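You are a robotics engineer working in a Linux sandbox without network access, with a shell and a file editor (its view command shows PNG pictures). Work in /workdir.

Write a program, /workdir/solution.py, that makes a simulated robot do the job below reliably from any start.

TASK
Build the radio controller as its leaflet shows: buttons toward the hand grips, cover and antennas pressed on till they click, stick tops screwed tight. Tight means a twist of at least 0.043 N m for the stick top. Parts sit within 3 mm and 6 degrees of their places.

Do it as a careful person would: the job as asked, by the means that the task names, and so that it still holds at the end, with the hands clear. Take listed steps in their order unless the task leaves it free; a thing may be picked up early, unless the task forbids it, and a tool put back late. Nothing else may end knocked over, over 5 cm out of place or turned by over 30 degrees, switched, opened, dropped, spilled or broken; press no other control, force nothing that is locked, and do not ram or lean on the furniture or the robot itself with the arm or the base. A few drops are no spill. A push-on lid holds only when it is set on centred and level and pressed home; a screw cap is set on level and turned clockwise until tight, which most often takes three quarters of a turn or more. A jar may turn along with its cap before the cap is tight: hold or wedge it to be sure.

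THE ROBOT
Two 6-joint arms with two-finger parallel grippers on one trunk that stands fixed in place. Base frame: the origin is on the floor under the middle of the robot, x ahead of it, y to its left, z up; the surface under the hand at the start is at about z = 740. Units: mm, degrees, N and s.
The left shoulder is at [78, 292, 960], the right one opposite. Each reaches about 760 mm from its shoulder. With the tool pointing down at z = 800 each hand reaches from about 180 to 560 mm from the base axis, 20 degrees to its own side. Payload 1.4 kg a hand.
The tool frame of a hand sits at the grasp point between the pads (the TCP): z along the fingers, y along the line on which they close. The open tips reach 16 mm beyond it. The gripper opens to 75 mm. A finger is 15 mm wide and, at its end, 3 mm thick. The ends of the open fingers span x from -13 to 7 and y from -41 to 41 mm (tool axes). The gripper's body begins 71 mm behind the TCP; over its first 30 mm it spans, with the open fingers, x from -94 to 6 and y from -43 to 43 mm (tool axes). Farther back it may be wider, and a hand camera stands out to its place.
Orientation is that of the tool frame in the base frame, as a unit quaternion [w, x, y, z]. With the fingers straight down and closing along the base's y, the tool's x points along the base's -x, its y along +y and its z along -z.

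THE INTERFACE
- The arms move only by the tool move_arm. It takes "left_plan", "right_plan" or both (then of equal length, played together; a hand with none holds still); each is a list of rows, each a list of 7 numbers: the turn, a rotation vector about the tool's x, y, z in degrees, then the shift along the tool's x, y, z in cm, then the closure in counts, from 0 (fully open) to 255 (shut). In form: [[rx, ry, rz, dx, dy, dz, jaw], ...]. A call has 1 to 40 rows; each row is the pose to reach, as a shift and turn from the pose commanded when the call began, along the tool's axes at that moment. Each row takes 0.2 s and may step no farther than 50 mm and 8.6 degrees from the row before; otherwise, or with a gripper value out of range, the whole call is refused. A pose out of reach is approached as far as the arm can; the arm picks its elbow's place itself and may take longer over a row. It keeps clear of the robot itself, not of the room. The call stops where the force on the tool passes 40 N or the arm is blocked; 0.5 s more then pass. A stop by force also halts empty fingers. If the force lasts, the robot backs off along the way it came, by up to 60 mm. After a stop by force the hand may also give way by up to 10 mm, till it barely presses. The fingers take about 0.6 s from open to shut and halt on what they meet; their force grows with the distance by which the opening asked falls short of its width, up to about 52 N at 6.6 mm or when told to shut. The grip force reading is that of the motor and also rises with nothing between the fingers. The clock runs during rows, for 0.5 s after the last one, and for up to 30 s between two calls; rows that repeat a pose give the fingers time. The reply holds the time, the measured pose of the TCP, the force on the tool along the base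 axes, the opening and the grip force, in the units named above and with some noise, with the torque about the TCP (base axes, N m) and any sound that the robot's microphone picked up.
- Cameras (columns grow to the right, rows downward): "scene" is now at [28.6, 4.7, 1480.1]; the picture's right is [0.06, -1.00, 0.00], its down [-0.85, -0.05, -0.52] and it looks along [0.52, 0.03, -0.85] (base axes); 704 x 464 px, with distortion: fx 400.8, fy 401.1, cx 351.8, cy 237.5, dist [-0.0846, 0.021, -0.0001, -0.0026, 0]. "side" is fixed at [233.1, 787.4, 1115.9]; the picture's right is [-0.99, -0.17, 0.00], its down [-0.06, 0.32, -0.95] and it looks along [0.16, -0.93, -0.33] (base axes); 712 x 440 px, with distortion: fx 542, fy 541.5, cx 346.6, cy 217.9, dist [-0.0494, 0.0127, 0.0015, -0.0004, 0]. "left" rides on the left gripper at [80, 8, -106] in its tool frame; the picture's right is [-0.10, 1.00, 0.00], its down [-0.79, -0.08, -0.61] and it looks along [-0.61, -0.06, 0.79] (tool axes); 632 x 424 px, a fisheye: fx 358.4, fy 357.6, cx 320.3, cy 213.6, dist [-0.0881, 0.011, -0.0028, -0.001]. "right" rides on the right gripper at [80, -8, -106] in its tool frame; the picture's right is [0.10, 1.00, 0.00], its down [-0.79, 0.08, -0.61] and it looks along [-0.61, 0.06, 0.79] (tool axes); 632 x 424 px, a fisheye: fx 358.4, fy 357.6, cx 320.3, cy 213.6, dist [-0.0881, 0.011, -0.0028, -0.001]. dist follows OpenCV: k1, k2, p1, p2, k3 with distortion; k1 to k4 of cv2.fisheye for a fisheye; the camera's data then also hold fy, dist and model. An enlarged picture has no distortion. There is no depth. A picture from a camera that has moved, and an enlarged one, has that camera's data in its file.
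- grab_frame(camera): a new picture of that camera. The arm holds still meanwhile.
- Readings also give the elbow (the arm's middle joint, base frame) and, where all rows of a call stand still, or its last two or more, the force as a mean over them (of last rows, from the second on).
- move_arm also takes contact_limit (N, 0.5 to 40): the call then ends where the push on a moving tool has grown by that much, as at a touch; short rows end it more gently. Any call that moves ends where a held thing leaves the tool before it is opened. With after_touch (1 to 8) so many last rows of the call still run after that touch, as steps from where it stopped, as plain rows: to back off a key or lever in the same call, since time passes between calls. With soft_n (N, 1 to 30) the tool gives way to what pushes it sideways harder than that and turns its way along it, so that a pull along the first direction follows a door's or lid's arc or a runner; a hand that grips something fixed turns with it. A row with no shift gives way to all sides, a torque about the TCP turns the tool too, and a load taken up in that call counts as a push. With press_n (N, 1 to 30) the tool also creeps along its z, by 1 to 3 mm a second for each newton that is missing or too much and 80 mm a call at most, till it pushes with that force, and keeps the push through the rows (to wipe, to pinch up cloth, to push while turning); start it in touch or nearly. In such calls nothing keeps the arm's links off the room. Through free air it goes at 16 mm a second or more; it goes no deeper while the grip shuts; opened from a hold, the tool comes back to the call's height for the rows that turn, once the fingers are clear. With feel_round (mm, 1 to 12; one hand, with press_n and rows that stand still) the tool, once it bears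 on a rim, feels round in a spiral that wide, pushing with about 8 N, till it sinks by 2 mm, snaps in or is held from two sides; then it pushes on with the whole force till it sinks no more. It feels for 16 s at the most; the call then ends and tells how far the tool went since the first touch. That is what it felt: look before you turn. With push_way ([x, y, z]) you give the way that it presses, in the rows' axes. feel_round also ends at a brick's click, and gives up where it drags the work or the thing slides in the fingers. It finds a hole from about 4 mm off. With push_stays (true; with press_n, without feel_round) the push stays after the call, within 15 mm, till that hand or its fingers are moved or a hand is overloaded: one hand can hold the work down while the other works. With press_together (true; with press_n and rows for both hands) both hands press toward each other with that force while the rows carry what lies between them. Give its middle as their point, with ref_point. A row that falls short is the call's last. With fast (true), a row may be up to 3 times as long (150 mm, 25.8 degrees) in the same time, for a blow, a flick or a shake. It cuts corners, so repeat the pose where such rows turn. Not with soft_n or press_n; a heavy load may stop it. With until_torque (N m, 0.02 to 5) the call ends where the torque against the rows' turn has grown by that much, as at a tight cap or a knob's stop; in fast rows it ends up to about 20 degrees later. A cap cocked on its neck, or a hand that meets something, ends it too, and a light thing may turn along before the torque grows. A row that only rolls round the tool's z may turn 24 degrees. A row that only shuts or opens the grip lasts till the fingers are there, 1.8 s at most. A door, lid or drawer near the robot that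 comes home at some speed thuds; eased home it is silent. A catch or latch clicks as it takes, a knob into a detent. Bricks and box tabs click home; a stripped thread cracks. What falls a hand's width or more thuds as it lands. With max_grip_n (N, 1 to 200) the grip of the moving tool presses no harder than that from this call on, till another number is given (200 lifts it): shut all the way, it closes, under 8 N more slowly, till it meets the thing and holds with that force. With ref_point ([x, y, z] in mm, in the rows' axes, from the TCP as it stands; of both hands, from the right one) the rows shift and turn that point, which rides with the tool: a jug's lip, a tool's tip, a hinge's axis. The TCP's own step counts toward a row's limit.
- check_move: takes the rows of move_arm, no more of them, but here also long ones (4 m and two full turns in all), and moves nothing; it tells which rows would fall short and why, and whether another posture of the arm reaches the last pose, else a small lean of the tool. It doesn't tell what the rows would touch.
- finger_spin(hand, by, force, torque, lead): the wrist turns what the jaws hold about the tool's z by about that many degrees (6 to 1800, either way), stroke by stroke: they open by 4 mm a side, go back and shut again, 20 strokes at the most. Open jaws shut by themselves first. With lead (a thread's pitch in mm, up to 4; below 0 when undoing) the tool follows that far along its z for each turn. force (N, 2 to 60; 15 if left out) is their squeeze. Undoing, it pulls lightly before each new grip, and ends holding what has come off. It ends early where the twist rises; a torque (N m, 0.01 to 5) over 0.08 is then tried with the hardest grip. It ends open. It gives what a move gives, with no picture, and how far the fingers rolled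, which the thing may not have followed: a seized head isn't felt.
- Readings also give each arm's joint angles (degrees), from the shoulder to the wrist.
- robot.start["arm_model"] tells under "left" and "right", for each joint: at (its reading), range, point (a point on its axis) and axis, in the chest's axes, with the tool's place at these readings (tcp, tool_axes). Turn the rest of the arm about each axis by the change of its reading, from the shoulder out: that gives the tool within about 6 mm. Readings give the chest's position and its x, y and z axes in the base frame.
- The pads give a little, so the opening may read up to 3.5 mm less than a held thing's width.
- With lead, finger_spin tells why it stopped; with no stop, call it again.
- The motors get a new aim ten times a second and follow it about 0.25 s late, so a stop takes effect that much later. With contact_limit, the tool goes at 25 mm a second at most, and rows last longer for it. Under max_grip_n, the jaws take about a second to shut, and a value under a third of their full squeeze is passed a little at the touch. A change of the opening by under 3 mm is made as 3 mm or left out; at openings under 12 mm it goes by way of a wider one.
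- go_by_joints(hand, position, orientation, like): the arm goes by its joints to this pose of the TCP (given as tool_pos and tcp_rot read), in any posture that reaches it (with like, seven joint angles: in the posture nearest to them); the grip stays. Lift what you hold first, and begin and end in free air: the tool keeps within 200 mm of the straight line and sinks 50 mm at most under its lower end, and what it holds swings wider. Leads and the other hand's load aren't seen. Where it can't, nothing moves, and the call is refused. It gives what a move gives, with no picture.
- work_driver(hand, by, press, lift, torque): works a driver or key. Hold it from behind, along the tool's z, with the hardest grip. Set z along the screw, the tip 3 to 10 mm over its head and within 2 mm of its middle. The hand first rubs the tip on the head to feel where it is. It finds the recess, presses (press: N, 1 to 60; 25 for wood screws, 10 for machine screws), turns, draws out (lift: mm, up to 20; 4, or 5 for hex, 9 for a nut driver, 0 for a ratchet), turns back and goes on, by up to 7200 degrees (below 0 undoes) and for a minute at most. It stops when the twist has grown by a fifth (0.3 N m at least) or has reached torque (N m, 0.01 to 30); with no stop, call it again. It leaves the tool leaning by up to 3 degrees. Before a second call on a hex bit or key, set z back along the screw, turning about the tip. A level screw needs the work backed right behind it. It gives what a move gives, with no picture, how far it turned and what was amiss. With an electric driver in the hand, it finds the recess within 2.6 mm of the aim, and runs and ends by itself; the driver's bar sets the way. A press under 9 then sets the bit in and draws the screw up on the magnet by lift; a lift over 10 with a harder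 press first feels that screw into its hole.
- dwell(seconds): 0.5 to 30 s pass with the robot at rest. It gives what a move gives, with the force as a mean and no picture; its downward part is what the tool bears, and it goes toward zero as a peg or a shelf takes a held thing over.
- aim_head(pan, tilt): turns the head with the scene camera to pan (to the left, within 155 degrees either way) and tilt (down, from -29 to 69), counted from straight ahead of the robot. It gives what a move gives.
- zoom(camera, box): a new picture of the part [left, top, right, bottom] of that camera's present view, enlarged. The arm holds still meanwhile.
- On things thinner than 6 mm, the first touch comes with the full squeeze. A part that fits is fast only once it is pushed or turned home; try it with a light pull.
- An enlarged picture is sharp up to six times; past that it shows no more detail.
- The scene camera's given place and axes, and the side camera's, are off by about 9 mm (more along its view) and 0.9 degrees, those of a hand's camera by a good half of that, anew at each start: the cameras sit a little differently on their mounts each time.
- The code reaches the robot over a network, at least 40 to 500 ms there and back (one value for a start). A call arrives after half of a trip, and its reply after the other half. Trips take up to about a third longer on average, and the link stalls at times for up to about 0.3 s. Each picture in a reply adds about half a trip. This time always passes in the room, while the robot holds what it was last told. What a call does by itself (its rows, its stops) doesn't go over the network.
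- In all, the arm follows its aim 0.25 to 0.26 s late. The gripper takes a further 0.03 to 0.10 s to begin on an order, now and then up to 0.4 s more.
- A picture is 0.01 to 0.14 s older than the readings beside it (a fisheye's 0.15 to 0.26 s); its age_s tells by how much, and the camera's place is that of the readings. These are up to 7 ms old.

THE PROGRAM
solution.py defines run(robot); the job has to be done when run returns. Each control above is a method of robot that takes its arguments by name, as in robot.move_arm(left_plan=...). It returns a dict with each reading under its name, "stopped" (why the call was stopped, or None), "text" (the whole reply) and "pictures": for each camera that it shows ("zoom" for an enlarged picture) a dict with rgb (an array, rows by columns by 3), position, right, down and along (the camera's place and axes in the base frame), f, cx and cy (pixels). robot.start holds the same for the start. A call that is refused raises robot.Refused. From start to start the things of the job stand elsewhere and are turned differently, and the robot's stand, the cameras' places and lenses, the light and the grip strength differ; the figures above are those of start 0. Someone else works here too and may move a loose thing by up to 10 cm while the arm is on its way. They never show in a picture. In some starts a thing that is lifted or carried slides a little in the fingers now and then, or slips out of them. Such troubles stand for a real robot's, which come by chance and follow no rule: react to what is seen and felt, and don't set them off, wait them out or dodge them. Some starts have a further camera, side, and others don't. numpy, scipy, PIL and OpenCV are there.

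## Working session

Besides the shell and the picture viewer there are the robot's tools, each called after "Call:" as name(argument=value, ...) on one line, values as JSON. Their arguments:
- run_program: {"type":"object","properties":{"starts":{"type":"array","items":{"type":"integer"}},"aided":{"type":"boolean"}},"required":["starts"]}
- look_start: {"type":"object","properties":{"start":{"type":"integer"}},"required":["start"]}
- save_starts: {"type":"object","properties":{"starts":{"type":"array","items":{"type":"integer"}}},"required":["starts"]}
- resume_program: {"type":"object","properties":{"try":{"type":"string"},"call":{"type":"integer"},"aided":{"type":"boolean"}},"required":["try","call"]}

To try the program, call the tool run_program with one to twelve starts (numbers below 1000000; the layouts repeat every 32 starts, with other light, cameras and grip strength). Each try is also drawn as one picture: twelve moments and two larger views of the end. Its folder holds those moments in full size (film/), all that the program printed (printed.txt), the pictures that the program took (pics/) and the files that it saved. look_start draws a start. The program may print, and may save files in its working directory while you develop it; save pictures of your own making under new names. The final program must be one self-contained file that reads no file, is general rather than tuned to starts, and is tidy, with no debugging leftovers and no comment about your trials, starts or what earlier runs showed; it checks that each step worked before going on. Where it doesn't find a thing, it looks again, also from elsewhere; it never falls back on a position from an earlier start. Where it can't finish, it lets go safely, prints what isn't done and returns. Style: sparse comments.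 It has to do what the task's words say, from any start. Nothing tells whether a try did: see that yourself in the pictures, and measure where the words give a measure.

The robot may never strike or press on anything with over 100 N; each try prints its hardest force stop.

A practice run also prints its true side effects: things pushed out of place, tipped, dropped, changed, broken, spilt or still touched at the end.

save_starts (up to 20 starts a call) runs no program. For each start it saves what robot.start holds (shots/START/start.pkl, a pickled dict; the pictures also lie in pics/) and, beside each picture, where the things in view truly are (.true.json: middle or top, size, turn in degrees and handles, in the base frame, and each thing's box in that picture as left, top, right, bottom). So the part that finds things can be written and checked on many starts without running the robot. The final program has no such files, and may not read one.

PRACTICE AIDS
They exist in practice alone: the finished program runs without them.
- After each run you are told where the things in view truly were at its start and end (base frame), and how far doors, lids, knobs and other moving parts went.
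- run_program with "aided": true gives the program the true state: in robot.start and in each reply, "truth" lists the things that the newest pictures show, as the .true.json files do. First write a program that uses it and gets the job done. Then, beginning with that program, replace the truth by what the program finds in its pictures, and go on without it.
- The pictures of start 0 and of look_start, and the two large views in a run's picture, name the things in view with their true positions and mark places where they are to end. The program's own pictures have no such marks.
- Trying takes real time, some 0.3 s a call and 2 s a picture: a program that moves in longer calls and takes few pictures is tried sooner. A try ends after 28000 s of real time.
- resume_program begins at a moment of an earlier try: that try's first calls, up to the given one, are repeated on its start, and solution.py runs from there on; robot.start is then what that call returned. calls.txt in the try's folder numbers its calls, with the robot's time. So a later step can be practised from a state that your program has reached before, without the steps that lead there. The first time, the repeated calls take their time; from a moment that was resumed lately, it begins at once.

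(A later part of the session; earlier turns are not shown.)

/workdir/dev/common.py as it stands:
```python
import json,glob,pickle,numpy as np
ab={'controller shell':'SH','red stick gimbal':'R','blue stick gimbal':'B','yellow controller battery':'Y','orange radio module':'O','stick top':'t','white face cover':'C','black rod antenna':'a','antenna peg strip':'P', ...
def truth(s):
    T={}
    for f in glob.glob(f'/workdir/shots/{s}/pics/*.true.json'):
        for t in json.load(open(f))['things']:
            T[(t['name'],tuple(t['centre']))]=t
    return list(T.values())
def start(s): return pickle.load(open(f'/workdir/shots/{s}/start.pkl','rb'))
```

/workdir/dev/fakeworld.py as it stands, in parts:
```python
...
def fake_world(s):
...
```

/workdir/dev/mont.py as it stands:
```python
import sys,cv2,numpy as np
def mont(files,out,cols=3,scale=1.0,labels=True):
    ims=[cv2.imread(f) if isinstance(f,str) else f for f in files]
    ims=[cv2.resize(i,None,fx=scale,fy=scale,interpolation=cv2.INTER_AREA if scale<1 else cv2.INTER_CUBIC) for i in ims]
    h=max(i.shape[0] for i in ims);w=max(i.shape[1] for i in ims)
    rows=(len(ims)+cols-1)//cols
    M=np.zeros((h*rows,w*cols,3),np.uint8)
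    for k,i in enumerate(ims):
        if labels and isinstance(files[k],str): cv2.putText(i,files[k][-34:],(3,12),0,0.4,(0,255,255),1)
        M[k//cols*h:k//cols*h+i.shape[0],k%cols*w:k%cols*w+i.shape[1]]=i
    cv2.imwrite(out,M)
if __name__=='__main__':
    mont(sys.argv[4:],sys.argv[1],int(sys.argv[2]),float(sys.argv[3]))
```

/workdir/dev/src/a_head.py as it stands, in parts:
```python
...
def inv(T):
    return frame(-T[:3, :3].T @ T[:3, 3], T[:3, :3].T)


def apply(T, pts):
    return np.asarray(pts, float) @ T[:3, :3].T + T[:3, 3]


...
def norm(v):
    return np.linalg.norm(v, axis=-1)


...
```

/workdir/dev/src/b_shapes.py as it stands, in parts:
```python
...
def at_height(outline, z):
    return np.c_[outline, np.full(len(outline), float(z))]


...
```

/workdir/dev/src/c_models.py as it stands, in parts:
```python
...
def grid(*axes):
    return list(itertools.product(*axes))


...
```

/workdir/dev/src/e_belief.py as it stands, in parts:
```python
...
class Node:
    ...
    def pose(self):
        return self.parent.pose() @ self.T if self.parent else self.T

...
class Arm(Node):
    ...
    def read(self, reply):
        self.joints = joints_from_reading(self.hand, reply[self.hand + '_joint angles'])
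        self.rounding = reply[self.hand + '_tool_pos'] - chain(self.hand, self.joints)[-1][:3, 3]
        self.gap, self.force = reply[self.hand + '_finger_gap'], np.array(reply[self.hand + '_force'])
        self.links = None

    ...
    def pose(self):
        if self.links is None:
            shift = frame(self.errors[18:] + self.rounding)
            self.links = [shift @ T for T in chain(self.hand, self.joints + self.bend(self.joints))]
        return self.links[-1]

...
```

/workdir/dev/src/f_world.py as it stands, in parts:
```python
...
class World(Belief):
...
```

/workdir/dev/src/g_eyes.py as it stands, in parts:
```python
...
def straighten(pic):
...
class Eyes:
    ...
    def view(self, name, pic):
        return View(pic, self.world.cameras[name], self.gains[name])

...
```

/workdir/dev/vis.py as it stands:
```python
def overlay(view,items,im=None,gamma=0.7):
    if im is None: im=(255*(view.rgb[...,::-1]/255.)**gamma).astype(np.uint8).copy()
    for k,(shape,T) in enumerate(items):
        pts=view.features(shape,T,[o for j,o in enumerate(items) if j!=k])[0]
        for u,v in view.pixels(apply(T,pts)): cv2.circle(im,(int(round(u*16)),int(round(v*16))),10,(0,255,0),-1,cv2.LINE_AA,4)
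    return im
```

```bash
cd /workdir/dev; cat src/k_job.py
```

```text
# --------------------------------------------------------------------- job

LOOKOUTS = ((30, 260), (25, 380, 20), (55, 330), (0, 260), (0, 380, 20), (45, 420, 20), (-25, 300))
# Pushes in N, tried one after another.
REST, SLIDE, CLICK = (4,), (4, 8, 14), (8, 16, 22, 28, 33)
# Grip in N on a stick top, and the twist in N m that it must show, with a margin for the joints' friction.
SCREW_GRIP, TIGHT = 25, 0.075
# The cost of a way above which it is worth setting other parts aside.
AWKWARD = 9
SEATED = spread_of((0.25, 0.25, 0.15), (0.15, 0.15, 0.5))


class Step:
    """A part goes to a seat on a base, which it first touches `entry` mm above the seat."""

    def __init__(self, title, kind, base, seat, entry, pushes):
        self.title, self.kind, self.base, self.seat, self.entry, self.pushes = title, kind, base, flat(*seat), entry, pushes
        self.part, self.tries = None, 0

    def goal(self, part):
        """The seat's pose, turned as near to the part as fits."""
        T, period = self.base.pose() @ self.seat, part.shape.period or 1e-6
        return T @ flat(0, 0, period * round(yaw_of(inv(T) @ part.pose()) / period), 0)

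    def error(self, part):
        return offset(self.goal(part), part.pose())

    def within(self, height, lean):
        error, aside = self.error(self.part), 2.2 if self.part.shape.period and not self.part.fast else 5
        return norm(error[:2]) < aside and -THREAD - 2 < error[2] < height and norm(error[3:]) < lean

    def held(self):
        return self.part is not None and isinstance(self.part.parent, Arm)

    def entered(self):
        return self.within(self.entry - 2.3, 9)

    def seated(self):
        return self.within(1.8, 4)

    def done(self):
        return self.part is not None and self.part.built and (self.part.fast or self.pushes is SLIDE)


def steps_of_leaflet(world):
    shell, sides, depth = world.shell, ('red', 'blue'), DECK - FLOOR
    steps = [Step(f'{side} gimbal', side, shell, (*POCKETS[side], 0, FLOOR), depth, SLIDE) for side in sides]
    steps += [Step('battery', 'battery', shell, (*POCKETS['battery'], 90, FLOOR), depth, SLIDE),
              Step('radio module', 'module', shell, (*POCKETS['module'], 0, FLOOR), depth, SLIDE),
              Step('cover', 'cover', shell, (0, 0, 0, DECK), 11, CLICK)]
    steps += [Step(f'top of the {side} stick', 'top', world.all(side)[0], (0, 0, 0, SHOULDER + THREAD),
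                   STEM_TIP - SHOULDER - THREAD, REST) for side in sides]
    return steps + [Step(f'antenna by the {side} stick', 'antenna', shell, (*peg, 0, DECK), 8.8, CLICK)
                    for side, peg in zip(sides, PEGS)]


class Job:
    def __init__(self, robot):
        self.world = World(robot.start)
        self.eyes, self.motion = Eyes(robot, self.world), Motion(robot, self.world)
        self.steps = steps_of_leaflet(self.world)
        self.step = self.hold = self.origin = None

    def todo(self):
        return [step for step in self.steps if not step.done()]

    def park(self, hand):
        goal = berth(self.world, hand)
        if gap_between(self.world.arms[hand].pose(), goal)[0] > 25:
            self.motion.travel(hand, goal)

    def viewpoints(self, thing):
        """Cameras to look with: as they stand, then from near the thing's last place, then from all round."""
        yield from self.world.cameras
        places = [(hand, lookout(hand, *place)) for place, hand in grid(LOOKOUTS, HANDS)]
        if thing.placed:
            hands = sorted(HANDS, key=lambda hand: norm(thing.middle() - BASE[hand]))
            places[:0] = [(hand, lookout_over(hand, thing.middle())) for hand in hands]
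        for hand, pose in places:
            try:
                self.park(other(hand))
                self.motion.travel(hand, pose)
            except Trouble:
                continue
            yield from (hand, 'scene')

    def survey(self):
        world, landmarks = self.world, (self.world.shell, self.world.cover)
        for hand in HANDS:
            self.eyes.calibrate(hand)
        for camera in ('scene', *HANDS):
            self.eyes.scan(camera, landmarks)
        for hand in HANDS:
            with contextlib.suppress(Trouble):
                self.motion.travel(hand, lookout(hand, *LOOKOUTS[0]), 45)
            self.eyes.calibrate(hand)
        for camera in ('scene', *HANDS):
            self.eyes.scan(camera, landmarks)
        with contextlib.suppress(Stuck):
            self.seek(world.things)

    def seek(self, needed):
        """Look from one place after another till the needed things are found."""
        things = self.world.things
        for n, camera in enumerate(self.viewpoints(min(needed, key=lambda t: t.found))):
            self.eyes.scan(camera)
            if all(t.found for t in (things if n < 2 else needed)):
                return
            for thing in needed:
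                thing.astray |= n > 2 and thing.placed and not thing.found and thing.kind in HOLDS
        raise Stuck(f'the {min(needed, key=lambda t: t.found).kind} is not to be seen')

    def watch(self, camera, point, radius):
        """Track the shell and the parts in and over it. Each gets 1 if it fits, or else minus the share that should show."""
        world, view, signs = self.world, self.eyes.zoom(camera, point, radius), collections.defaultdict(int)
        things = filter(None, world.with_parts(world.shell) + [world.held(camera)]) if view else ()
        shares, anchored = {thing: self.eyes.shows(view, thing) for thing in things}, False
        for thing in sorted(shares, key=lambda t: -shares[t] * t.shape.size[0]):
            rigid = thing.fixed or thing is world.shell
            fits = shares[thing] > 0.1 and bool(self.eyes.track(view, thing, not (rigid and anchored)))
            signs[thing], anchored = 1 if fits else -min(shares[thing], 1), anchored or fits and rigid
        return signs

    def sees(self, hand, part):
        if part.parent is self.world.shell:
            return self.watch(hand, part.middle(), part.shape.radius + 40)[part] > 0
        return bool(self.eyes.track(self.eyes.zoom(hand, part.middle(), part.shape.radius + 14), part))

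    def confirm(self, part):
        doubt = 0
        for camera in self.viewpoints(part):
            sign = self.watch(camera, part.middle(), part.shape.radius + 50)[part]
            doubt -= sign
            if sign > 0 or doubt > 2.5:
                return sign > 0
        return False

    def inspect(self, part):
        """Look at a part that lies loose on the shell till it is known how it lies."""
        for camera in itertools.islice(self.viewpoints(part), 8):
            self.watch(camera, part.middle(), part.shape.radius + 50)
            if np.trace(self.world.expect(self.world.shell, part)[1][:3, :3]) < 2:
                return

    def audit(self, camera, newest):
        """Check that the newest part, and those that could have come loose, sit in their seats."""
        world = self.world
        if not world.shell.found:
            self.seek([world.shell])
        signs, covered = self.watch(camera, newest.middle(), 85), world.cover.built
        for step in self.steps:
            part = step.part
            if part and part.built and (part is newest or not covered):
                if signs[part] < (1 if part is newest else -0.6) and not self.confirm(part):
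                    world.lose(part)
                part.built = part.found and step.seated()
                part.fixed = step.done()
                if part is newest or not part.built:
                    say('RESULT', part.kind, step.error(part), part.found, part.built, part.fast)
                if part.fixed:
                    home = raised(step.goal(part), -THREAD * (part.kind == 'top'))
                    world.put(part, world.shell, inv(world.shell.pose()) @ home, SEATED)

    def headroom(self, part, tool):
        """How far the tool has to rise for the fingers to be clear of the part."""
        return max(part.heights().max() - apply(tool, PAD)[:, 2].min(), 0) + 8

    def reach_for(self, part, hold):
        """Bring the open fingers round a part."""
        world, motion, hand, arm = self.world, self.motion, hold.hand, self.world.arms[hold.hand]

        def tool(height):
            return raised(part.pose() @ hold.grasp.T, height)

        def look():
            if not self.sees(hand, part):
                if not part.built:
                    world.lose(part)
                raise Trouble(f'the {part.kind} is not seen where it was')
        world.relabel(part, flat(0, 0, yaw_of(inv(part.pose()) @ hold.pose @ hold.twist), 0))
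        self.park(other(hand))
        self.hold, clear = hold, self.headroom(part, tool(0))
        motion.travel(hand, tool(clear + 15), hold.opening())
        before = [t.middle() for t in world.things]
        self.eyes.scan(hand)
        if not part.found or max(norm(t.middle() - p) for t, p in zip(world.things, before)) > 12:
            raise Trouble('things have been moved')
        for height in (clear, 0):
            world.jostle(world.shell if part.parent is world.shell else part, 1.5, 1.5)
            look()
            motion.follow(hand, [Space(world, hand).eased(tool(height))])
        look()
        for near in (2, 2, 2.5, 3.5, 5):
            say('before grip', offset(tool(0), arm.pose()))
            if gap_between(arm.pose(), tool(0))[0] < near:
                return
            motion.follow(hand, [tool(0)])
        raise Trouble(f'the fingers do not get round the {part.kind}')

    def take(self, step, hold):
        part, grasp, arm = step.part, hold.grasp, self.world.arms[hold.hand]
        say('PLAN take', part.kind, hold.hand, grasp.tilt, grasp.width, grasp.slack, grasp.skew, grasp.roll, round(hold.cost, 1), part.lies())
        self.reach_for(part, hold)
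        self.motion.grip(hold.hand, 0)
        if not -5 < arm.gap - grasp.width < 2 + grasp.slack:
            raise Trouble(f'the fingers missed the {part.kind}')
        self.hold = self.origin = Hold(0, hold.hand, grasp, part.pose(), np.eye(4), hold.spare)
        entered = step.entered()
        self.world.pinch(part, arm, grasp)
        if entered:
            return self.push_home(step)
        part.fast = False
        self.motion.rise(hold.hand, 22)

    def in_hand(self, part):
        """The hold on a part as it now sits in the fingers. One that can't be made out is only fit to set it down."""
        hand, grasp, gap = self.hold.hand, copy.copy(self.hold.grasp), part.parent.gap
        if not self.sees(hand, part) or abs(gap + 1 - grasp.width) > 3:
            grasp.width, grasp.slack = gap + 1, 1
        say('held', offset(grasp.T, inv(part.T)), gap, grasp.slack)
        if max(np.divide(gap_between(grasp.T, inv(part.T)), (4, 6))) > 1:
            grasp.T, grasp.slack = inv(part.T), min(grasp.slack, 1)
        return Hold(0, hand, grasp)

    def let_go(self, part):
        hand, arm = self.hold.hand, self.world.arms[self.hold.hand]
        self.motion.relax(hand)
        self.motion.grip(hand, self.hold.grasp.width + self.hold.spare)
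        self.motion.rise(hand, self.headroom(part, arm.pose()) + 8)

    def set_down(self, part):
        world, motion, hold, hand = self.world, self.motion, self.hold, self.hold.hand

        def tool(height):
            return raised(hold.pose @ hold.twist, height) @ inv(part.T)
        motion.travel(hand, tool(20))
        self.sees(hand, part)
        motion.follow(hand, [tool(-1)], 6, free=False)
        motion.press(hand, part.middle(), 2, 2)
        world.stand(part, hold.pose, 3, 3, LYING if lean_of(hold.pose) > 3 else STANDING)
        self.let_go(part)
        if not self.sees(hand, part):
            part.astray = True
            world.lose(part)

    def look_at_seat(self, step, radius=60):
        part, shell = step.part, self.world.shell
        point = (part.pose()[:3, 3] + apply(step.goal(part), (0, 0, step.entry + 10))) / 2
        signs = self.watch(self.hold.hand, point, max(radius, part.shape.radius + 15))
        if all(signs[thing] < 1 for thing in self.world.with_parts(shell)):
            self.world.lose(shell)
            raise Trouble('the shell is not seen where it was')

    def steer(self, step, height, pace, aside=(0, 0)):
        tool = step.goal(step.part) @ frame((*aside, height)) @ inv(step.part.T)
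        self.motion.follow(self.hold.hand, [tool], pace, free=height > step.entry)

    def enter(self, step):
        """Guide a held part by sight into the mouth of its seat."""
        world, hold, part, entry = self.world, self.hold, step.part, step.entry
        height = STEM_TIP if part is world.cover else entry + 22
        self.motion.travel(hold.hand, raised(hold.pose @ hold.twist, height) @ inv(part.T))
        world.jostle(world.shell, 1.5, 1)
        self.look_at_seat(step, 100)
        aside = np.zeros(2)
        for _ in range(5):
            for height in (10, 4):
                self.steer(step, entry + height, 8, aside)
                self.look_at_seat(step)
                say('hover', height, step.error(part))
            self.steer(step, entry - 4, 3, aside)
            for _ in range(2):
                say('in', step.error(part), part.parent.force)
                if not step.entered():
                    self.steer(step, entry - 5, 1.5, aside - 1.2 * unit(step.error(part)[:2]))
            world.jostle(world.shell, 0.5, 0.3)
            self.look_at_seat(step)
            say('seen', step.error(part))
            if step.entered():
                return
            aside = 0.6 * aside - 0.8 * unit(step.error(part)[:2])
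        raise Trouble(f'the {step.title} does not find its seat')

    def push(self, step):
        """Press harder and harder till the part clicks or is seen to be all the way down. Returns whether it is."""
        motion, part, hand, clicks = self.motion, step.part, self.hold.hand, self.motion.clicks
        self.steer(step, min(step.error(part)[2], 0) - 1.5, 3)
        for force in step.pushes:
            with contextlib.suppress(Trouble):
                motion.press(hand, part.middle(), force)
            say('press', force, part.parent.force, step.error(part))
            if motion.clicks > clicks or abs(part.parent.gap + 1 - self.hold.grasp.width) > 3:
                return motion.clicks > clicks
            if step.pushes is not CLICK or force == CLICK[-1]:
                motion.relax(hand)
                self.look_at_seat(step)
                say('depth', step.error(part))
                if step.error(part)[2] < 0.8:
                    return True
        return False

    def push_home(self, step):
        world, part, hand = self.world, step.part, self.hold.hand
        with contextlib.suppress(Trouble):
            part.fast |= self.push(step) and step.pushes is CLICK
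            self.motion.relax(hand)
        dragged = min(norm(step.error(part)[:2]), 10)
        world.put(part, world.shell, inv(world.shell.pose()) @ step.goal(part), spread_of(1.5, 2))
        world.jostle(world.shell, 1 + dragged, 0.6 + dragged / 2)
        part.built = True
        self.let_go(part)
        self.audit(hand, part)
        if not part.built or step.pushes is CLICK and not part.fast:
            raise Trouble(f'the {step.title} is not home yet')

    def screw(self, step):
        """Turn a stick top clockwise, at last in short strokes, till it is down and keeps taking the twist."""
        world, motion, top = self.world, self.motion, step.part
        hold, sweep = Planner(world, top).strokes()
        say('STROKES', hold.hand, hold.grasp.tilt, sweep, hold.cost)
        self.reach_for(top, hold)
        hand, end = hold.hand, yaw_of(top.pose()) - sweep

        def stroke(first, last):
            x, y, z = top.pose()[:3, 3]
            return [flat(x, y, end + angle, z - 1) @ hold.grasp.T for angle in np.linspace(first, last, 30)[1:]]

        def thread_left():
            return step.error(top)[2] + THREAD
        firm, turned, looked, loose = 0, 0, 0, [0]
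        while turned < 360 * (THREAD / PITCH + 3):
            motion.grip(hand, 0, SCREW_GRIP)
            if not -4 < world.arms[hand].gap - hold.grasp.width < 2:
                raise Trouble('the fingers missed the stick top')
            motion.follow(hand, stroke(sweep, 0), free=False)
            twist, turned = motion.twist(hand, top.middle()), turned + sweep
            top.T = raised(top.T, -np.clip(thread_left() - 0.3, 0, PITCH * sweep / 360))
            say('stroke', turned, round(twist, 3), round(thread_left(), 2), world.arms[hand].force, world.arms[hand].gap)
            motion.grip(hand, hold.opening())
            if twist > TIGHT or turned - looked > 400:
                looked = turned
                world.jostle(world.shell, 1, 1)
                world.loosen(top, spread_of((0.1, 0.1, 0.5), 0.1))
                self.sees(hand, top)
            if thread_left() > 0.9:
                loose.append(twist)
            else:
                firm, sweep = max(firm + (1 if twist > max(TIGHT, np.median(loose) + 0.05) else -1), 0), min(sweep, 75)
            if firm == 3:
                top.fast = True
                self.let_go(top)
                return self.audit(hand, top)
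            motion.follow(hand, stroke(0, sweep))
        raise Trouble('the stick top does not get tight')

    def deliver(self, step):
        """Bring a held part to its seat, or to a place from where it can be brought there, or else back."""
        part = step.part
        if not self.world.shell.found:
            self.seek([self.world.shell])
        if not step.entered():
            way = Planner(self.world, part).plan(step.goal(part), self.in_hand(part), step is self.todo()[0])
            self.hold = way.leave or self.origin
            say('PLAN leave', part.kind, way.final, way.cost, self.hold.cost, self.hold.pose[:3, 3])
            if not way.final:
                return self.set_down(part)
            self.enter(step)
        self.push_home(step)

    def clearing(self, step, budget):
        """A later step and a way to set its part aside, such that this step then costs less than the budget."""
        world, part, goal = self.world, step.part, step.goal(step.part)

        def distance(thing):
            return min(norm((thing.pose() - T)[:2, 3]) for T in (part.pose(), goal)) - thing.shape.size[2]
        near = sorted((t for t in world.things if t.kind in HOLDS.keys() - {step.kind} and t.found
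                       and t.parent is world.room and distance(t) < 140), key=distance)
        if not near or Planner(world, part, near).plan(goal).cost + 4 >= budget:
            return None
        for group in [[t] for t in near] + [near]:
            rest = budget - 2 - Planner(world, part, group).plan(goal).cost
            for thing in group if rest > 2 else ():
                later = next(s for s in self.todo() if s.kind == thing.kind)
                way = Planner(world, thing).plan(later.goal(thing), due=False)
                if way.take and way.take.cost + way.leave.cost < rest:
                    later.part = thing
                    return later, way

    def advance(self, step):
        """Do the next thing that a step needs."""
        world, ways = self.world, {}
        if step.held():
            return self.deliver(step)
        self.hold = None
        parts = [step.part] if step.part and step.part.built else [t for t in world.all(step.kind) if not t.built]
        self.seek([world.shell] + parts)
        for part in sorted(parts, key=lambda t: norm(step.error(t)[:3]) * (0.2 if t is step.part else 1)):
            if part.parent is world.shell and not part.built:
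                self.inspect(part)
            step.part = part
            part.built = step.seated() and (part.fast or step.pushes is not CLICK)
            if part.built:
                world.attach(part, world.shell)
                return self.audit('scene', part) if step.done() else self.screw(step)
            ways[part] = Planner(world, part).plan(step.goal(part))
            if ways[part].cost < AWKWARD:
                return self.take(step, ways[part].take)
        step.part, way = min(ways.items(), key=lambda pair: pair[1].cost)
        self.step, way = self.clearing(step, min(way.cost, 99)) or (step, way)
        if way.take:
            return self.take(self.step, way.take)
        step.tries += 9
        with contextlib.suppress(Stuck):
            self.seek(world.things)
        raise Trouble(f'there is no way to get hold of the {step.title}')

    def recover(self, step):
        """After trouble, see what has become of the part, and draw the hand back."""
        world, motion, part, hand = self.world, self.motion, step.part, self.hold.hand
        arm = world.arms[hand]
        part.mishaps.append((hand, self.hold.tool()))
        motion.relax(hand)
        if part.parent is arm and arm.gap < 3:
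            world.lose(part)
        elif part.parent is arm:
            if abs(arm.gap + 1 - self.hold.grasp.width) > 3:
                world.loosen(part, spread_in(part.T, (8, 1, 12), (3, 10, 5)))
                self.sees(hand, part)
            if step.entered():
                return
        elif motion.jaw[hand] == 255 and arm.gap > 3:
            motion.grip(hand, arm.gap + 8)
        motion.rise(hand, np.clip(TABLE + 80 - arm.pose()[2, 3], 12, 60))
        if part.built:
            self.audit(hand, part)

    def assemble(self):
        while todo := self.todo():
            self.step = max(todo, key=Step.held)
            self.step.tries += 1
            if self.step.tries > 30:
                raise Stuck(f'too many tries at the {self.step.title}')
            try:
                self.advance(self.step)
            except Trouble as trouble:
                print(f'{self.step.title}: {trouble}')
                say('TROUBLE', trouble)
                with contextlib.suppress(Trouble):
                    if self.hold:
                        self.recover(self.step)

    def retire(self):
        """Put down what is still held, and take the hands away."""
        for step in self.steps:
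            with contextlib.suppress(Trouble):
                if step.held():
                    if step.entered():
                        self.world.attach(step.part, self.world.shell)
                        self.let_go(step.part)
                    else:
                        self.hold = self.origin
                        self.set_down(step.part)
        for hand in HANDS * 2:
            with contextlib.suppress(Trouble):
                self.park(hand)


def run(robot):
    job = Job(robot)
    try:
        job.survey()
        job.assemble()
    except Stuck as reason:
        print(f'Stopped: {reason}.')
    finally:
        job.retire()
        todo = ', '.join(step.title for step in job.todo())
        print(f'Not done: {todo}.' if todo else 'The controller is built.')
```

```bash
cd /workdir/dev; cat t39.py; echo ------; cat t38.py; echo ------; cat t37.py; echo -----; cat lib.py; echo -----; cat fakeworld.py; echo ----; cat src/x_log.py src/x_run.py; cat ed.py
```

```text
exec(open('lib.py').read()); exec(open('fakeworld.py').read())
for s in list(range(32))+[32,33,34,35,39,40,52,59,61,64,1000,1001,5002]:
    st=start(s); w=World(st); e=Eyes(type('R',(),dict(start=st)),w); tb=fake_world(s).table
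    pts=apply(tb,at_height(grid(range(140,720,15),range(-290,20,15)),0)); o=[]
    for n,p in st['pictures'].items():
        v=e.view(n,straighten(p)); c=apply(inv(v.camera.pose()),pts); ok=v.read(np.ones(v.colour('mat').shape,np.float32),c)>0.99
        m=v.read(v.colour('mat'),c)[ok]; o.append((n,round(float(np.percentile(m,80)),2) if len(m)>150 else None))
    if any(x is not None and x<0.97 for _,x in o): print(s,o,e.gains['scene'].round(2))
------
# mat outline in table axes, from the scene frames and the camera estimate of recorded runs
exec(open('lib.py').read()); exec(open('replay.py').read()); exec(open('fakeworld.py').read())
import glob,io
for d in sys.argv[1:]:
    s=int(d.split('start')[1])
    with contextlib.redirect_stdout(io.StringIO()): j=replay(d,70)
    r=j.eyes.robot._r; w=World(r.start); e=Eyes(r,w); w.cameras['scene'].T=j.world.cameras['scene'].T
    for n,a,rep in r.calls[1:70]:
        if n=='grab_frame' and a['camera']=='scene':
            view=e.view('scene',straighten(fat(rep)['pictures']['scene']))
            e.mat_seen=np.maximum(e.mat_seen, cv2.erode(view.colour('mat'), np.ones((3, 3), np.uint8)))
    w.lay_mat(view.read(e.mat_seen, apply(inv(view.camera.pose()), TABLE_SPOTS)) > 0.8)
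    B=inv(fake_world(s).table); rim,box,seen=w.dbg
    P=apply(B,at_height(box,740))[:,:2]; P=P[np.argsort(P[:,0]+0.1*P[:,1])]
    print(s,r.k,'ratio %.2f'%(cv2.contourArea(box)/cv2.contourArea(rim)),P.round().astype(int).tolist(),'rim max',round(apply(B,at_height(rim[:,0],740))[:,0].max()),flush=True)
    cv2.imwrite(f'/tmp/mat_{d}.png',seen[::-1,::-1]*255)
------
# plan with the current source in a replayed world: t37.py run call kind
exec(open('lib.py').read()); exec(open('replay.py').read())
j=replay(sys.argv[1],int(sys.argv[2])); o=j.world
w=World(j.eyes.robot.start)
for a,b in zip(w.things+[w.leaflet],o.things+[o.leaflet]):
    if b.placed: w.stand(a,b.pose(),1,1); a.built=b.built
for h in HANDS: vars(w.arms[h]).update({k:getattr(o.arms[h],k) for k in('errors','joints','rounding')}); w.arms[h].links=None
ms=o.mat_spots(); E=ConvexHull(ms).equations; w.mat=(TABLE_SPOTS[:,:2]@E[:,:2].T+E[:,2]).max(1)<0.1
part=w.all(sys.argv[3])[0]; goal=[s for s in steps_of_leaflet(w) if s.kind==part.kind][0].goal(part)
for wo in ([],w.all('antenna'),w.all('antenna')+w.all('top')):
    t=time.time(); y=Planner(w,part,wo).plan(goal); print(len(wo),y.cost,y.take and (y.take.cost,vars(y.take.grasp)['tilt'],y.take.grasp.width,y.take.grasp.skew,y.take.grasp.roll),time.time()-t)
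pl=Planner(w,part,w.all('antenna')+w.all('top')); sp=pl.spaces['right']
print([(np.round(e[:2],2).tolist(),round(e[2])) for e in sp.walls if e[1]<-0.5], part.pose()[:3,3])
for roll in (0,14,22):
    out=[]
    for gr in rough_grasps(part.kind,roll):
        for tw in pl.twists:
            T=part.pose()@tw@gr.T
            if sp.strain(T)<np.inf:
                sk=gripper_skin('right',gr.width+gr.slack+3.5); pts=sp.swept(T,sk); k=(pts[:,:2]@sp.walls[:,:2].T+sp.walls[:,2]).max(1).argmax()
                out.append((round(sp.wall_room(pts)),round(sp.room(pts,sp.things),1),round(pts[:,2].min()-740,1),gr.tilt,gr.width,gr.skew,gr.roll,round(sp.strain(T),1),sk[k].round().tolist() if k<len(sk) else 'wrist',sp.arm.joints_for(T)[0].round().tolist()))
    for o in sorted(out,key=lambda o:-o[0])[:5]: print(*o)
-----
import glob,os,pickle,time,sys
for f in sorted(glob.glob('/workdir/dev/src/[a-w]_*.py')): exec(compile(open(f).read(),f,'exec'))
exec(open('/workdir/dev/vis.py').read())
np.set_printoptions(precision=2,suppress=True,linewidth=170)
from mont import mont
from common import truth,start,ab
-----
KIND={'SH':'shell','R':'red','B':'blue','Y':'battery','O':'module','t':'top','C':'cover','a':'antenna','P':'strip','L':'leaflet'}
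def true_poses(s):
    out=[]; seen=[]
    for q in [s%32]+[x for x in (32,33,34,35,39,40,52,59,61,64,1000,1001,5002) if x%32==s%32]:
        for t in truth(q):
            if t['name'] not in ab: continue
            k=KIND[ab[t['name']]]
            if any(k==k2 and norm(np.subtract(c,t['centre']))<5 for k2,c in seen): continue
            seen.append((k,t['centre']))
            out.append((k,flat(*t['centre'][:2],t['yaw'])@frame({'shell':(0,3,0),'leaflet':(0,-95,0),'antenna':(0,0,8)}.get(k,(0,0,0)))))
    return out
def fake_world(s):
    w=World(start(s%32))
    for k,T in true_poses(s): w.stand([t for t in w.all(k)+[w.leaflet] if not t.found][0],T,1,1)
    nut=[t for q in [s%32]+[x for x in (39,40,52,59,61) if x%32==s%32] for t in truth(q) if t['name']=='brass thumb nut']
    nut=nut or [dict(yaw=-45,centre=[250,460,746])]
    yaw=nut[0]['yaw']; R=turn((0,0,yaw)); n=min(nut,key=lambda t:np.dot(t['centre'],R[:,1]))
    w.table=frame(np.r_[n['centre'][:2],TABLE],R); P=apply(inv(w.table),TABLE_SPOTS)
    w.lay_mat((P[:,0]>105)&(P[:,0]<756)&(P[:,1]>-325)&(P[:,1]<400))
    return w
----


import pickle, time, traceback, sys
np.set_printoptions(precision=2,suppress=True,linewidth=170)
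_LOG=open('log.txt','w'); _CALLS=[]
def say(*a):
    print(f'[{len(_CALLS)}]',*a,file=_LOG); _LOG.flush()
def notes(r): return [t for t in r['text'].split('\n') if not t.startswith(('left_','right_','chest','t:','head')) and 'joints allow' not in t and 'as a mean' not in t and 'stops so far' not in t]
def _slim(r):
    r=dict(r); r['pictures']={k:dict(p,rgb=cv2.imencode('.png',p['rgb'])[1]) for k,p in (r.get('pictures') or {}).items()}; return r
class Tap:
    def __init__(s,robot): s._r=robot; s.start=robot.start; s.Refused=robot.Refused; s._f=open('calls.pkl','wb'); pickle.dump(('start',{},_slim(robot.start)),s._f)
    def __getattr__(s,name):
        def call(**k):
            try: r=getattr(s._r,name)(**k)
            except s.Refused as e: say('REFUSED',name,e); pickle.dump((name,k,str(e)),s._f); raise
            _CALLS.append(name); pickle.dump((name,k,_slim(r)),s._f); s._f.flush()
            if name not in('zoom','grab_frame') and notes(r): say('NOTE',name,notes(r))
            return r
        return call
def _wrap(cls,name,fmt):
    f=getattr(cls,name)
    def g(self,*a,**k):
        t=time.process_time(); r=f(self,*a,**k); m=fmt(self,r,*a,**k)
        if m: say(name,m,f'{time.process_time()-t:.1f}s')
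        return r
    setattr(cls,name,g)
def _fit(f): return 'none' if f is None else f'e{f.edges:.2f} c{f.colour:.2f} seen{f.seen:.2f}'
def _at(t): T=t.pose(); return f'{T[:3,3]} yaw {yaw_of(T):.1f} lean {lean_of(T):.1f}'
_wrap(Eyes,'match',lambda s,r,v,t,st,reach,*a:f'   {t.kind} n{len(st)} r{reach:.0f} {_fit(r)}' if not convincing(r,0.62) or len(a)<2 else None)
_wrap(Eyes,'track',lambda s,r,v,t,*a:f'{t.kind} {_fit(r)} {_at(t)}')
_wrap(Eyes,'identify',lambda s,r,v,t,*a:f'{t.kind} {r} {_at(t)}')
_wrap(Eyes,'calibrate',lambda s,r,h:f'{h} {r} {s.world.cameras[h].T[:3,3]}')
_wrap(Eyes,'scan',lambda s,r,n,*a:f'{n} missing {[t.kind for t in s.world.things if not t.found]} leaflet {s.leaflet_score:.2f}')
_wrap(Eyes,'find_fallen',lambda s,r,n,v,t:f'{n} {t.kind} {t.found} {_at(t)}')
_wrap(Eyes,'any_pose',lambda s,r,v,t,p,reach:f'{t.kind} {p} {_fit(r)}')
_wrap(Planner,'plan',lambda s,r,*a,**k:f'{s.part.kind} {r.cost:.1f}')
_wrap(Space,'route',lambda s,r,g,*k:f'{s.hand} to {g[:3,3]} '+(f'n{len(r)} top {max(T[2,3] for T in r):.0f}' if r else 'NONE'))
_run=run
def run(robot):
    try: _run(Tap(robot))
    except Exception: say(traceback.format_exc()); print(traceback.format_exc().splitlines()[-1])
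def sub(f,a,b):
    p='/workdir/dev/src/'+f; s=open(p).read(); assert s.count(a)==1,(f,a,s.count(a)); open(p,'w').write(s.replace(a,b))
def cut(f,a,b,new):
    p='/workdir/dev/src/'+f; s=open(p).read(); i=s.index(a); k=s.index(b,i) if b else len(s); open(p,'w').write(s[:i]+new+s[k:])
```

```bash
cd /workdir/dev; cat mock.py; echo -----; cat replay.py; echo ----; cat show.py; echo ----; cat lg.sh; ls ../runs | tail -15
```

```text
# kinematic dry run of the whole job with perfect sight: mock.py layouts...
exec(open('lib.py').read()); exec(open('fakeworld.py').read())
VERB=os.environ.get('V'); OUT=[]
def say(*a):
    if VERB: print(*a)
    if a[0]=='PLAN take': OUT.append(f"{a[1][:3]}:{a[2][0]}{a[3]}{'~' if a[5] else ''}{'R%d'%a[7] if a[7] else ''}{'L' if a[9] else ''}")
    if a[0]=='PLAN leave' and not a[2]: OUT[-1]+='>' if a[3]<np.inf else '<'
    if a[0]=='TROUBLE': OUT.append(f'[{a[1]}]')
class Mock:
    class Refused(Exception): pass
    def __init__(s,st):
        s.start=st; s.r={k:v for k,v in st.items() if k!='pictures'}; s.t=0; s.n=0
        s.T={h:chain(h,joints_from_reading(h,st[h+'_joint angles']))[-1] for h in HANDS}
    def move_arm(s,**k):
        h='left' if 'left_plan' in k else 'right'; rows=k[h+'_plan']; T0=last=s.T[h]; assert 1<=len(rows)<=40; q=joints_from_reading(h,s.r[h+'_joint angles'])
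        for row in rows:
            T=T0@frame(np.array(row[3:6])*10,turn(row[:3])); d,a=gap_between(last,T); last=T
            if d>50 or a>8.6: raise s.Refused(f'step {d:.1f} {a:.1f}')
            aim=solve_arm(h,T)[0]; q=np.clip(q,aim-BAND,aim+BAND)
        s.T[h]=T; s.t+=0.2*len(rows)+0.8; s.n+=1
        gap=75*(1-row[6]/255) if row[6]<255 else s.job.hold.grasp.width-1
        s.r.update({h+'_joint angles':joints_to_reading(h,q),h+'_tool_pos':chain(h,q)[-1][:3,3],h+'_finger_gap':gap,h+'_force':np.zeros(3),h+'_moment':np.array([0,0,s.twist()]),'stopped':None,'text':''})
        return s.r
def _tw(s):
    st=s.job.step
    return .15 if st and st.kind=='top' and st.part and st.error(st.part)[2]+THREAD<0.5 else .02
Mock.twist=_tw
def press(s,hand,point,force,rows=4): s.clicks+=force>20
Motion.press=press; Eyes.zoom=lambda *a:True; Eyes.track=lambda *a:True; Eyes.shows=lambda *a:1; Eyes.scan=lambda *a:None; Eyes.calibrate=lambda *a:None
def make(s):
    global World
    W=World; w=fake_world(s); r=Mock(start(s%32)); World=lambda st:w
    r.job=Job(r); World=W; return r,r.job,w
def go(r,j):
    import io
    OUT.clear(); t0=time.time()
    with contextlib.redirect_stdout(sys.stdout if VERB else io.StringIO()):
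        try: j.survey(); j.assemble()
        except Stuck as e: OUT.append(f'STUCK {e}')
        j.retire()
    o=[x for k,x in enumerate(OUT) if x not in OUT[max(k-2,0):k] or x[0]!='[']
    return ' '.join(o)+f' | {r.t:.0f}s sim {time.time()-t0:.0f}s cpu'
if __name__=='__main__':
    for s in map(int,sys.argv[1:]):
        r,j,w=make(s); print(s,go(r,j),flush=True)
-----
# replay(run_dir, upto): re-run the current src against the recorded replies; returns the job at that call
class Done(BaseException): pass
class Refused(Exception): pass
def load_calls(d):
    out=[]
    with open(f'/workdir/runs/{d}/calls.pkl','rb') as f:
        while True:
            try: out.append(pickle.load(f))
            except EOFError: return out
def fat(r):
    r=dict(r); r['pictures']={k:dict(p,rgb=cv2.imdecode(p['rgb'],1)) for k,p in r['pictures'].items()}; return r
class Replay:
    Refused=Refused
    def __init__(s,d,upto=None):
        s.calls=load_calls(d); s.start=fat(s.calls[0][2]); s.k=0; s.upto=upto or len(s.calls)-1
    def __getattr__(s,name):
        def call(**k):
            if s.k>=s.upto: raise Done()
            s.k+=1; n,a,r=s.calls[s.k]
            if n!=name: print('diverged at',s.k,n,name); raise Done()
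            if isinstance(r,str): raise Refused(r)
            return fat(r)
        return call
def replay(d,upto=None):
    src=open(f'/workdir/runs/{d}/solution.py').read().replace("open('log.txt','w')","open('/tmp/log.txt','w')").replace("open('calls.pkl','wb')","open('/dev/null','wb')")
    g={}; exec(compile(src,d,'exec'),g); jobs=[]; init=g['Job'].__init__
    def i2(self,*a): init(self,*a); jobs.append(self)
    g['Job'].__init__=i2
    try: g['run'](Replay(d,upto))
    except Done: pass
    jobs[0].g=g; return jobs[0]
----
# show.py out.png run:call ...  : pictures of those calls, side by side
exec(open('lib.py').read()); exec(open('replay.py').read())
ims=[]; C={}
for a in sys.argv[2:]:
    d,ks=a.split(':'); C.setdefault(d,load_calls(d))
    for k in ks.split(','):
        p=list(fat(C[d][int(k)][2])['pictures'].values())[0]; im=p['rgb'][...,::-1]; s=400/max(im.shape); im=cv2.resize(im,None,fx=s,fy=s,interpolation=cv2.INTER_AREA)
        o=np.zeros((400,400,3),np.uint8); o[:im.shape[0],:im.shape[1]]=im; cv2.putText(o,f'{d}:{k}',(3,14),0,0.45,(0,255,255)); ims.append(o)
n=min(4,len(ims)); ims+=[0*ims[0]]*(-len(ims)%n)
cv2.imwrite('/workdir/view/'+sys.argv[1],np.vstack([np.hstack(ims[i:i+n]) for i in range(0,len(ims),n)]))
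----
#!/bin/bash
# lg.sh RUN_startS a b [extra filter]
grep -v "as a mean\|\] match  " /workdir/runs/$1/log.txt | awk -F'[][]' -v a=$2 -v b=$3 '$2>=a && $2<=b' | grep -v "${4:-zzzz}" | sed 's/  */ /g; s/ 0\.[0-9]s$//' | cut -c1-170
018_start5
018_start7
018_start8
019_start13
019_start19
019_start20
019_start21
019_start22
019_start24
019_start26
019_start27
019_start28
019_start29
019_start30
019_start7
```

```bash
cd /workdir/dev; cat > t40.py <<'E'
exec(open('lib.py').read()); exec(open('fakeworld.py').read())
rows=[]
for s in list(range(32))+[32,33,34,35,39,40,52,59,61,64,1000,1001,5002]:
    st=start(s); w=World(st); e=Eyes(type('R',(),dict(start=st)),w); tb=fake_world(s).table
    pts=apply(tb,at_height(grid(range(140,720,15),range(-290,20,15)),0)); o=[]
    for n,p in st['pictures'].items():
        v=e.view(n,straighten(p)); c=apply(inv(v.camera.pose()),pts); ok=v.read(v.filled,c)&(c[:,2]>50)
        if ok.sum()<150: continue
        px=v.read(cv2.blur(v.rgb,(5,5)),c)[ok]+1.0; ch=np.log(px[:,[0,2]]/px[:,1:2])
        m=ch[np.argmax([(norm(ch-q)<0.03).sum() for q in ch])]; k=norm(ch-m)<0.03
        g=e.gains[n]; lg=np.log(g[[0,2]]/g[1])
        rows.append((s,n,*m,*(m+lg),np.median(px[k].max(1)),k.mean()))
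A=np.array([r[2:] for r in rows]); print(len(A),'raw',np.median(A[:,:2],0),A[:,:2].std(0),'bal',np.median(A[:,2:4],0),A[:,2:4].std(0))
np.set_printoptions(precision=3)
for r in rows:
    if norm(np.array(r[4:6])-np.median(A[:,2:4],0))>0.06: print(r[:2],np.array(r[2:]))
E
python3 t40.py; python3 - <<'E'
import cv2,numpy as np,glob
ims=[cv2.resize(cv2.imread(glob.glob(f'/workdir/shots/{s}/pics/*{c}.png')[0]),(600,400)) for s,c in((13,'scene'),(15,'left'),(26,'side'),(15,'scene'))]
cv2.imwrite('/workdir/view/wb.png',np.vstack([np.hstack(ims[:2]),np.hstack(ims[2:])]))
E
```

```text
180 raw [-0.12  0.11] [0.05 0.05] bal [-0.15  0.16] [0.04 0.03]
(2, 'side') [ -0.242   0.212  -0.185   0.218 154.      0.582]
(5, 'side') [ -0.036   0.068  -0.082   0.106 114.      0.507]
(10, 'side') [ 0.041 -0.065 -0.014  0.055 59.     0.352]
(13, 'scene') [ -0.084   0.071  -0.08    0.071 127.5     0.564]
(15, 'right') [ -0.09    0.063  -0.117   0.114 170.      0.673]
(15, 'left') [ -0.075   0.04   -0.04    0.023 173.      0.619]
(16, 'side') [ 0.029 -0.045  0.003  0.024 63.     0.489]
(18, 'side') [ 0.015  0.     0.     0.034 62.     0.411]
(25, 'scene') [ -0.119   0.063  -0.119   0.093 152.      0.711]
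(26, 'side') [ 0.031 -0.066 -0.007  0.048 65.     0.557]
(29, 'side') [ 0.042 -0.022 -0.002  0.03  63.     0.369]
(30, 'side') [ 0.038 -0.026 -0.027  0.039 78.     0.343]
(32, 'side') [ 0.034 -0.073 -0.007  0.036 64.     0.432]
(35, 'side') [ 0.038  0.025  0.     0.05  72.     0.486]
(64, 'side') [ 0.061 -0.021  0.011  0.027 77.     0.348]
```

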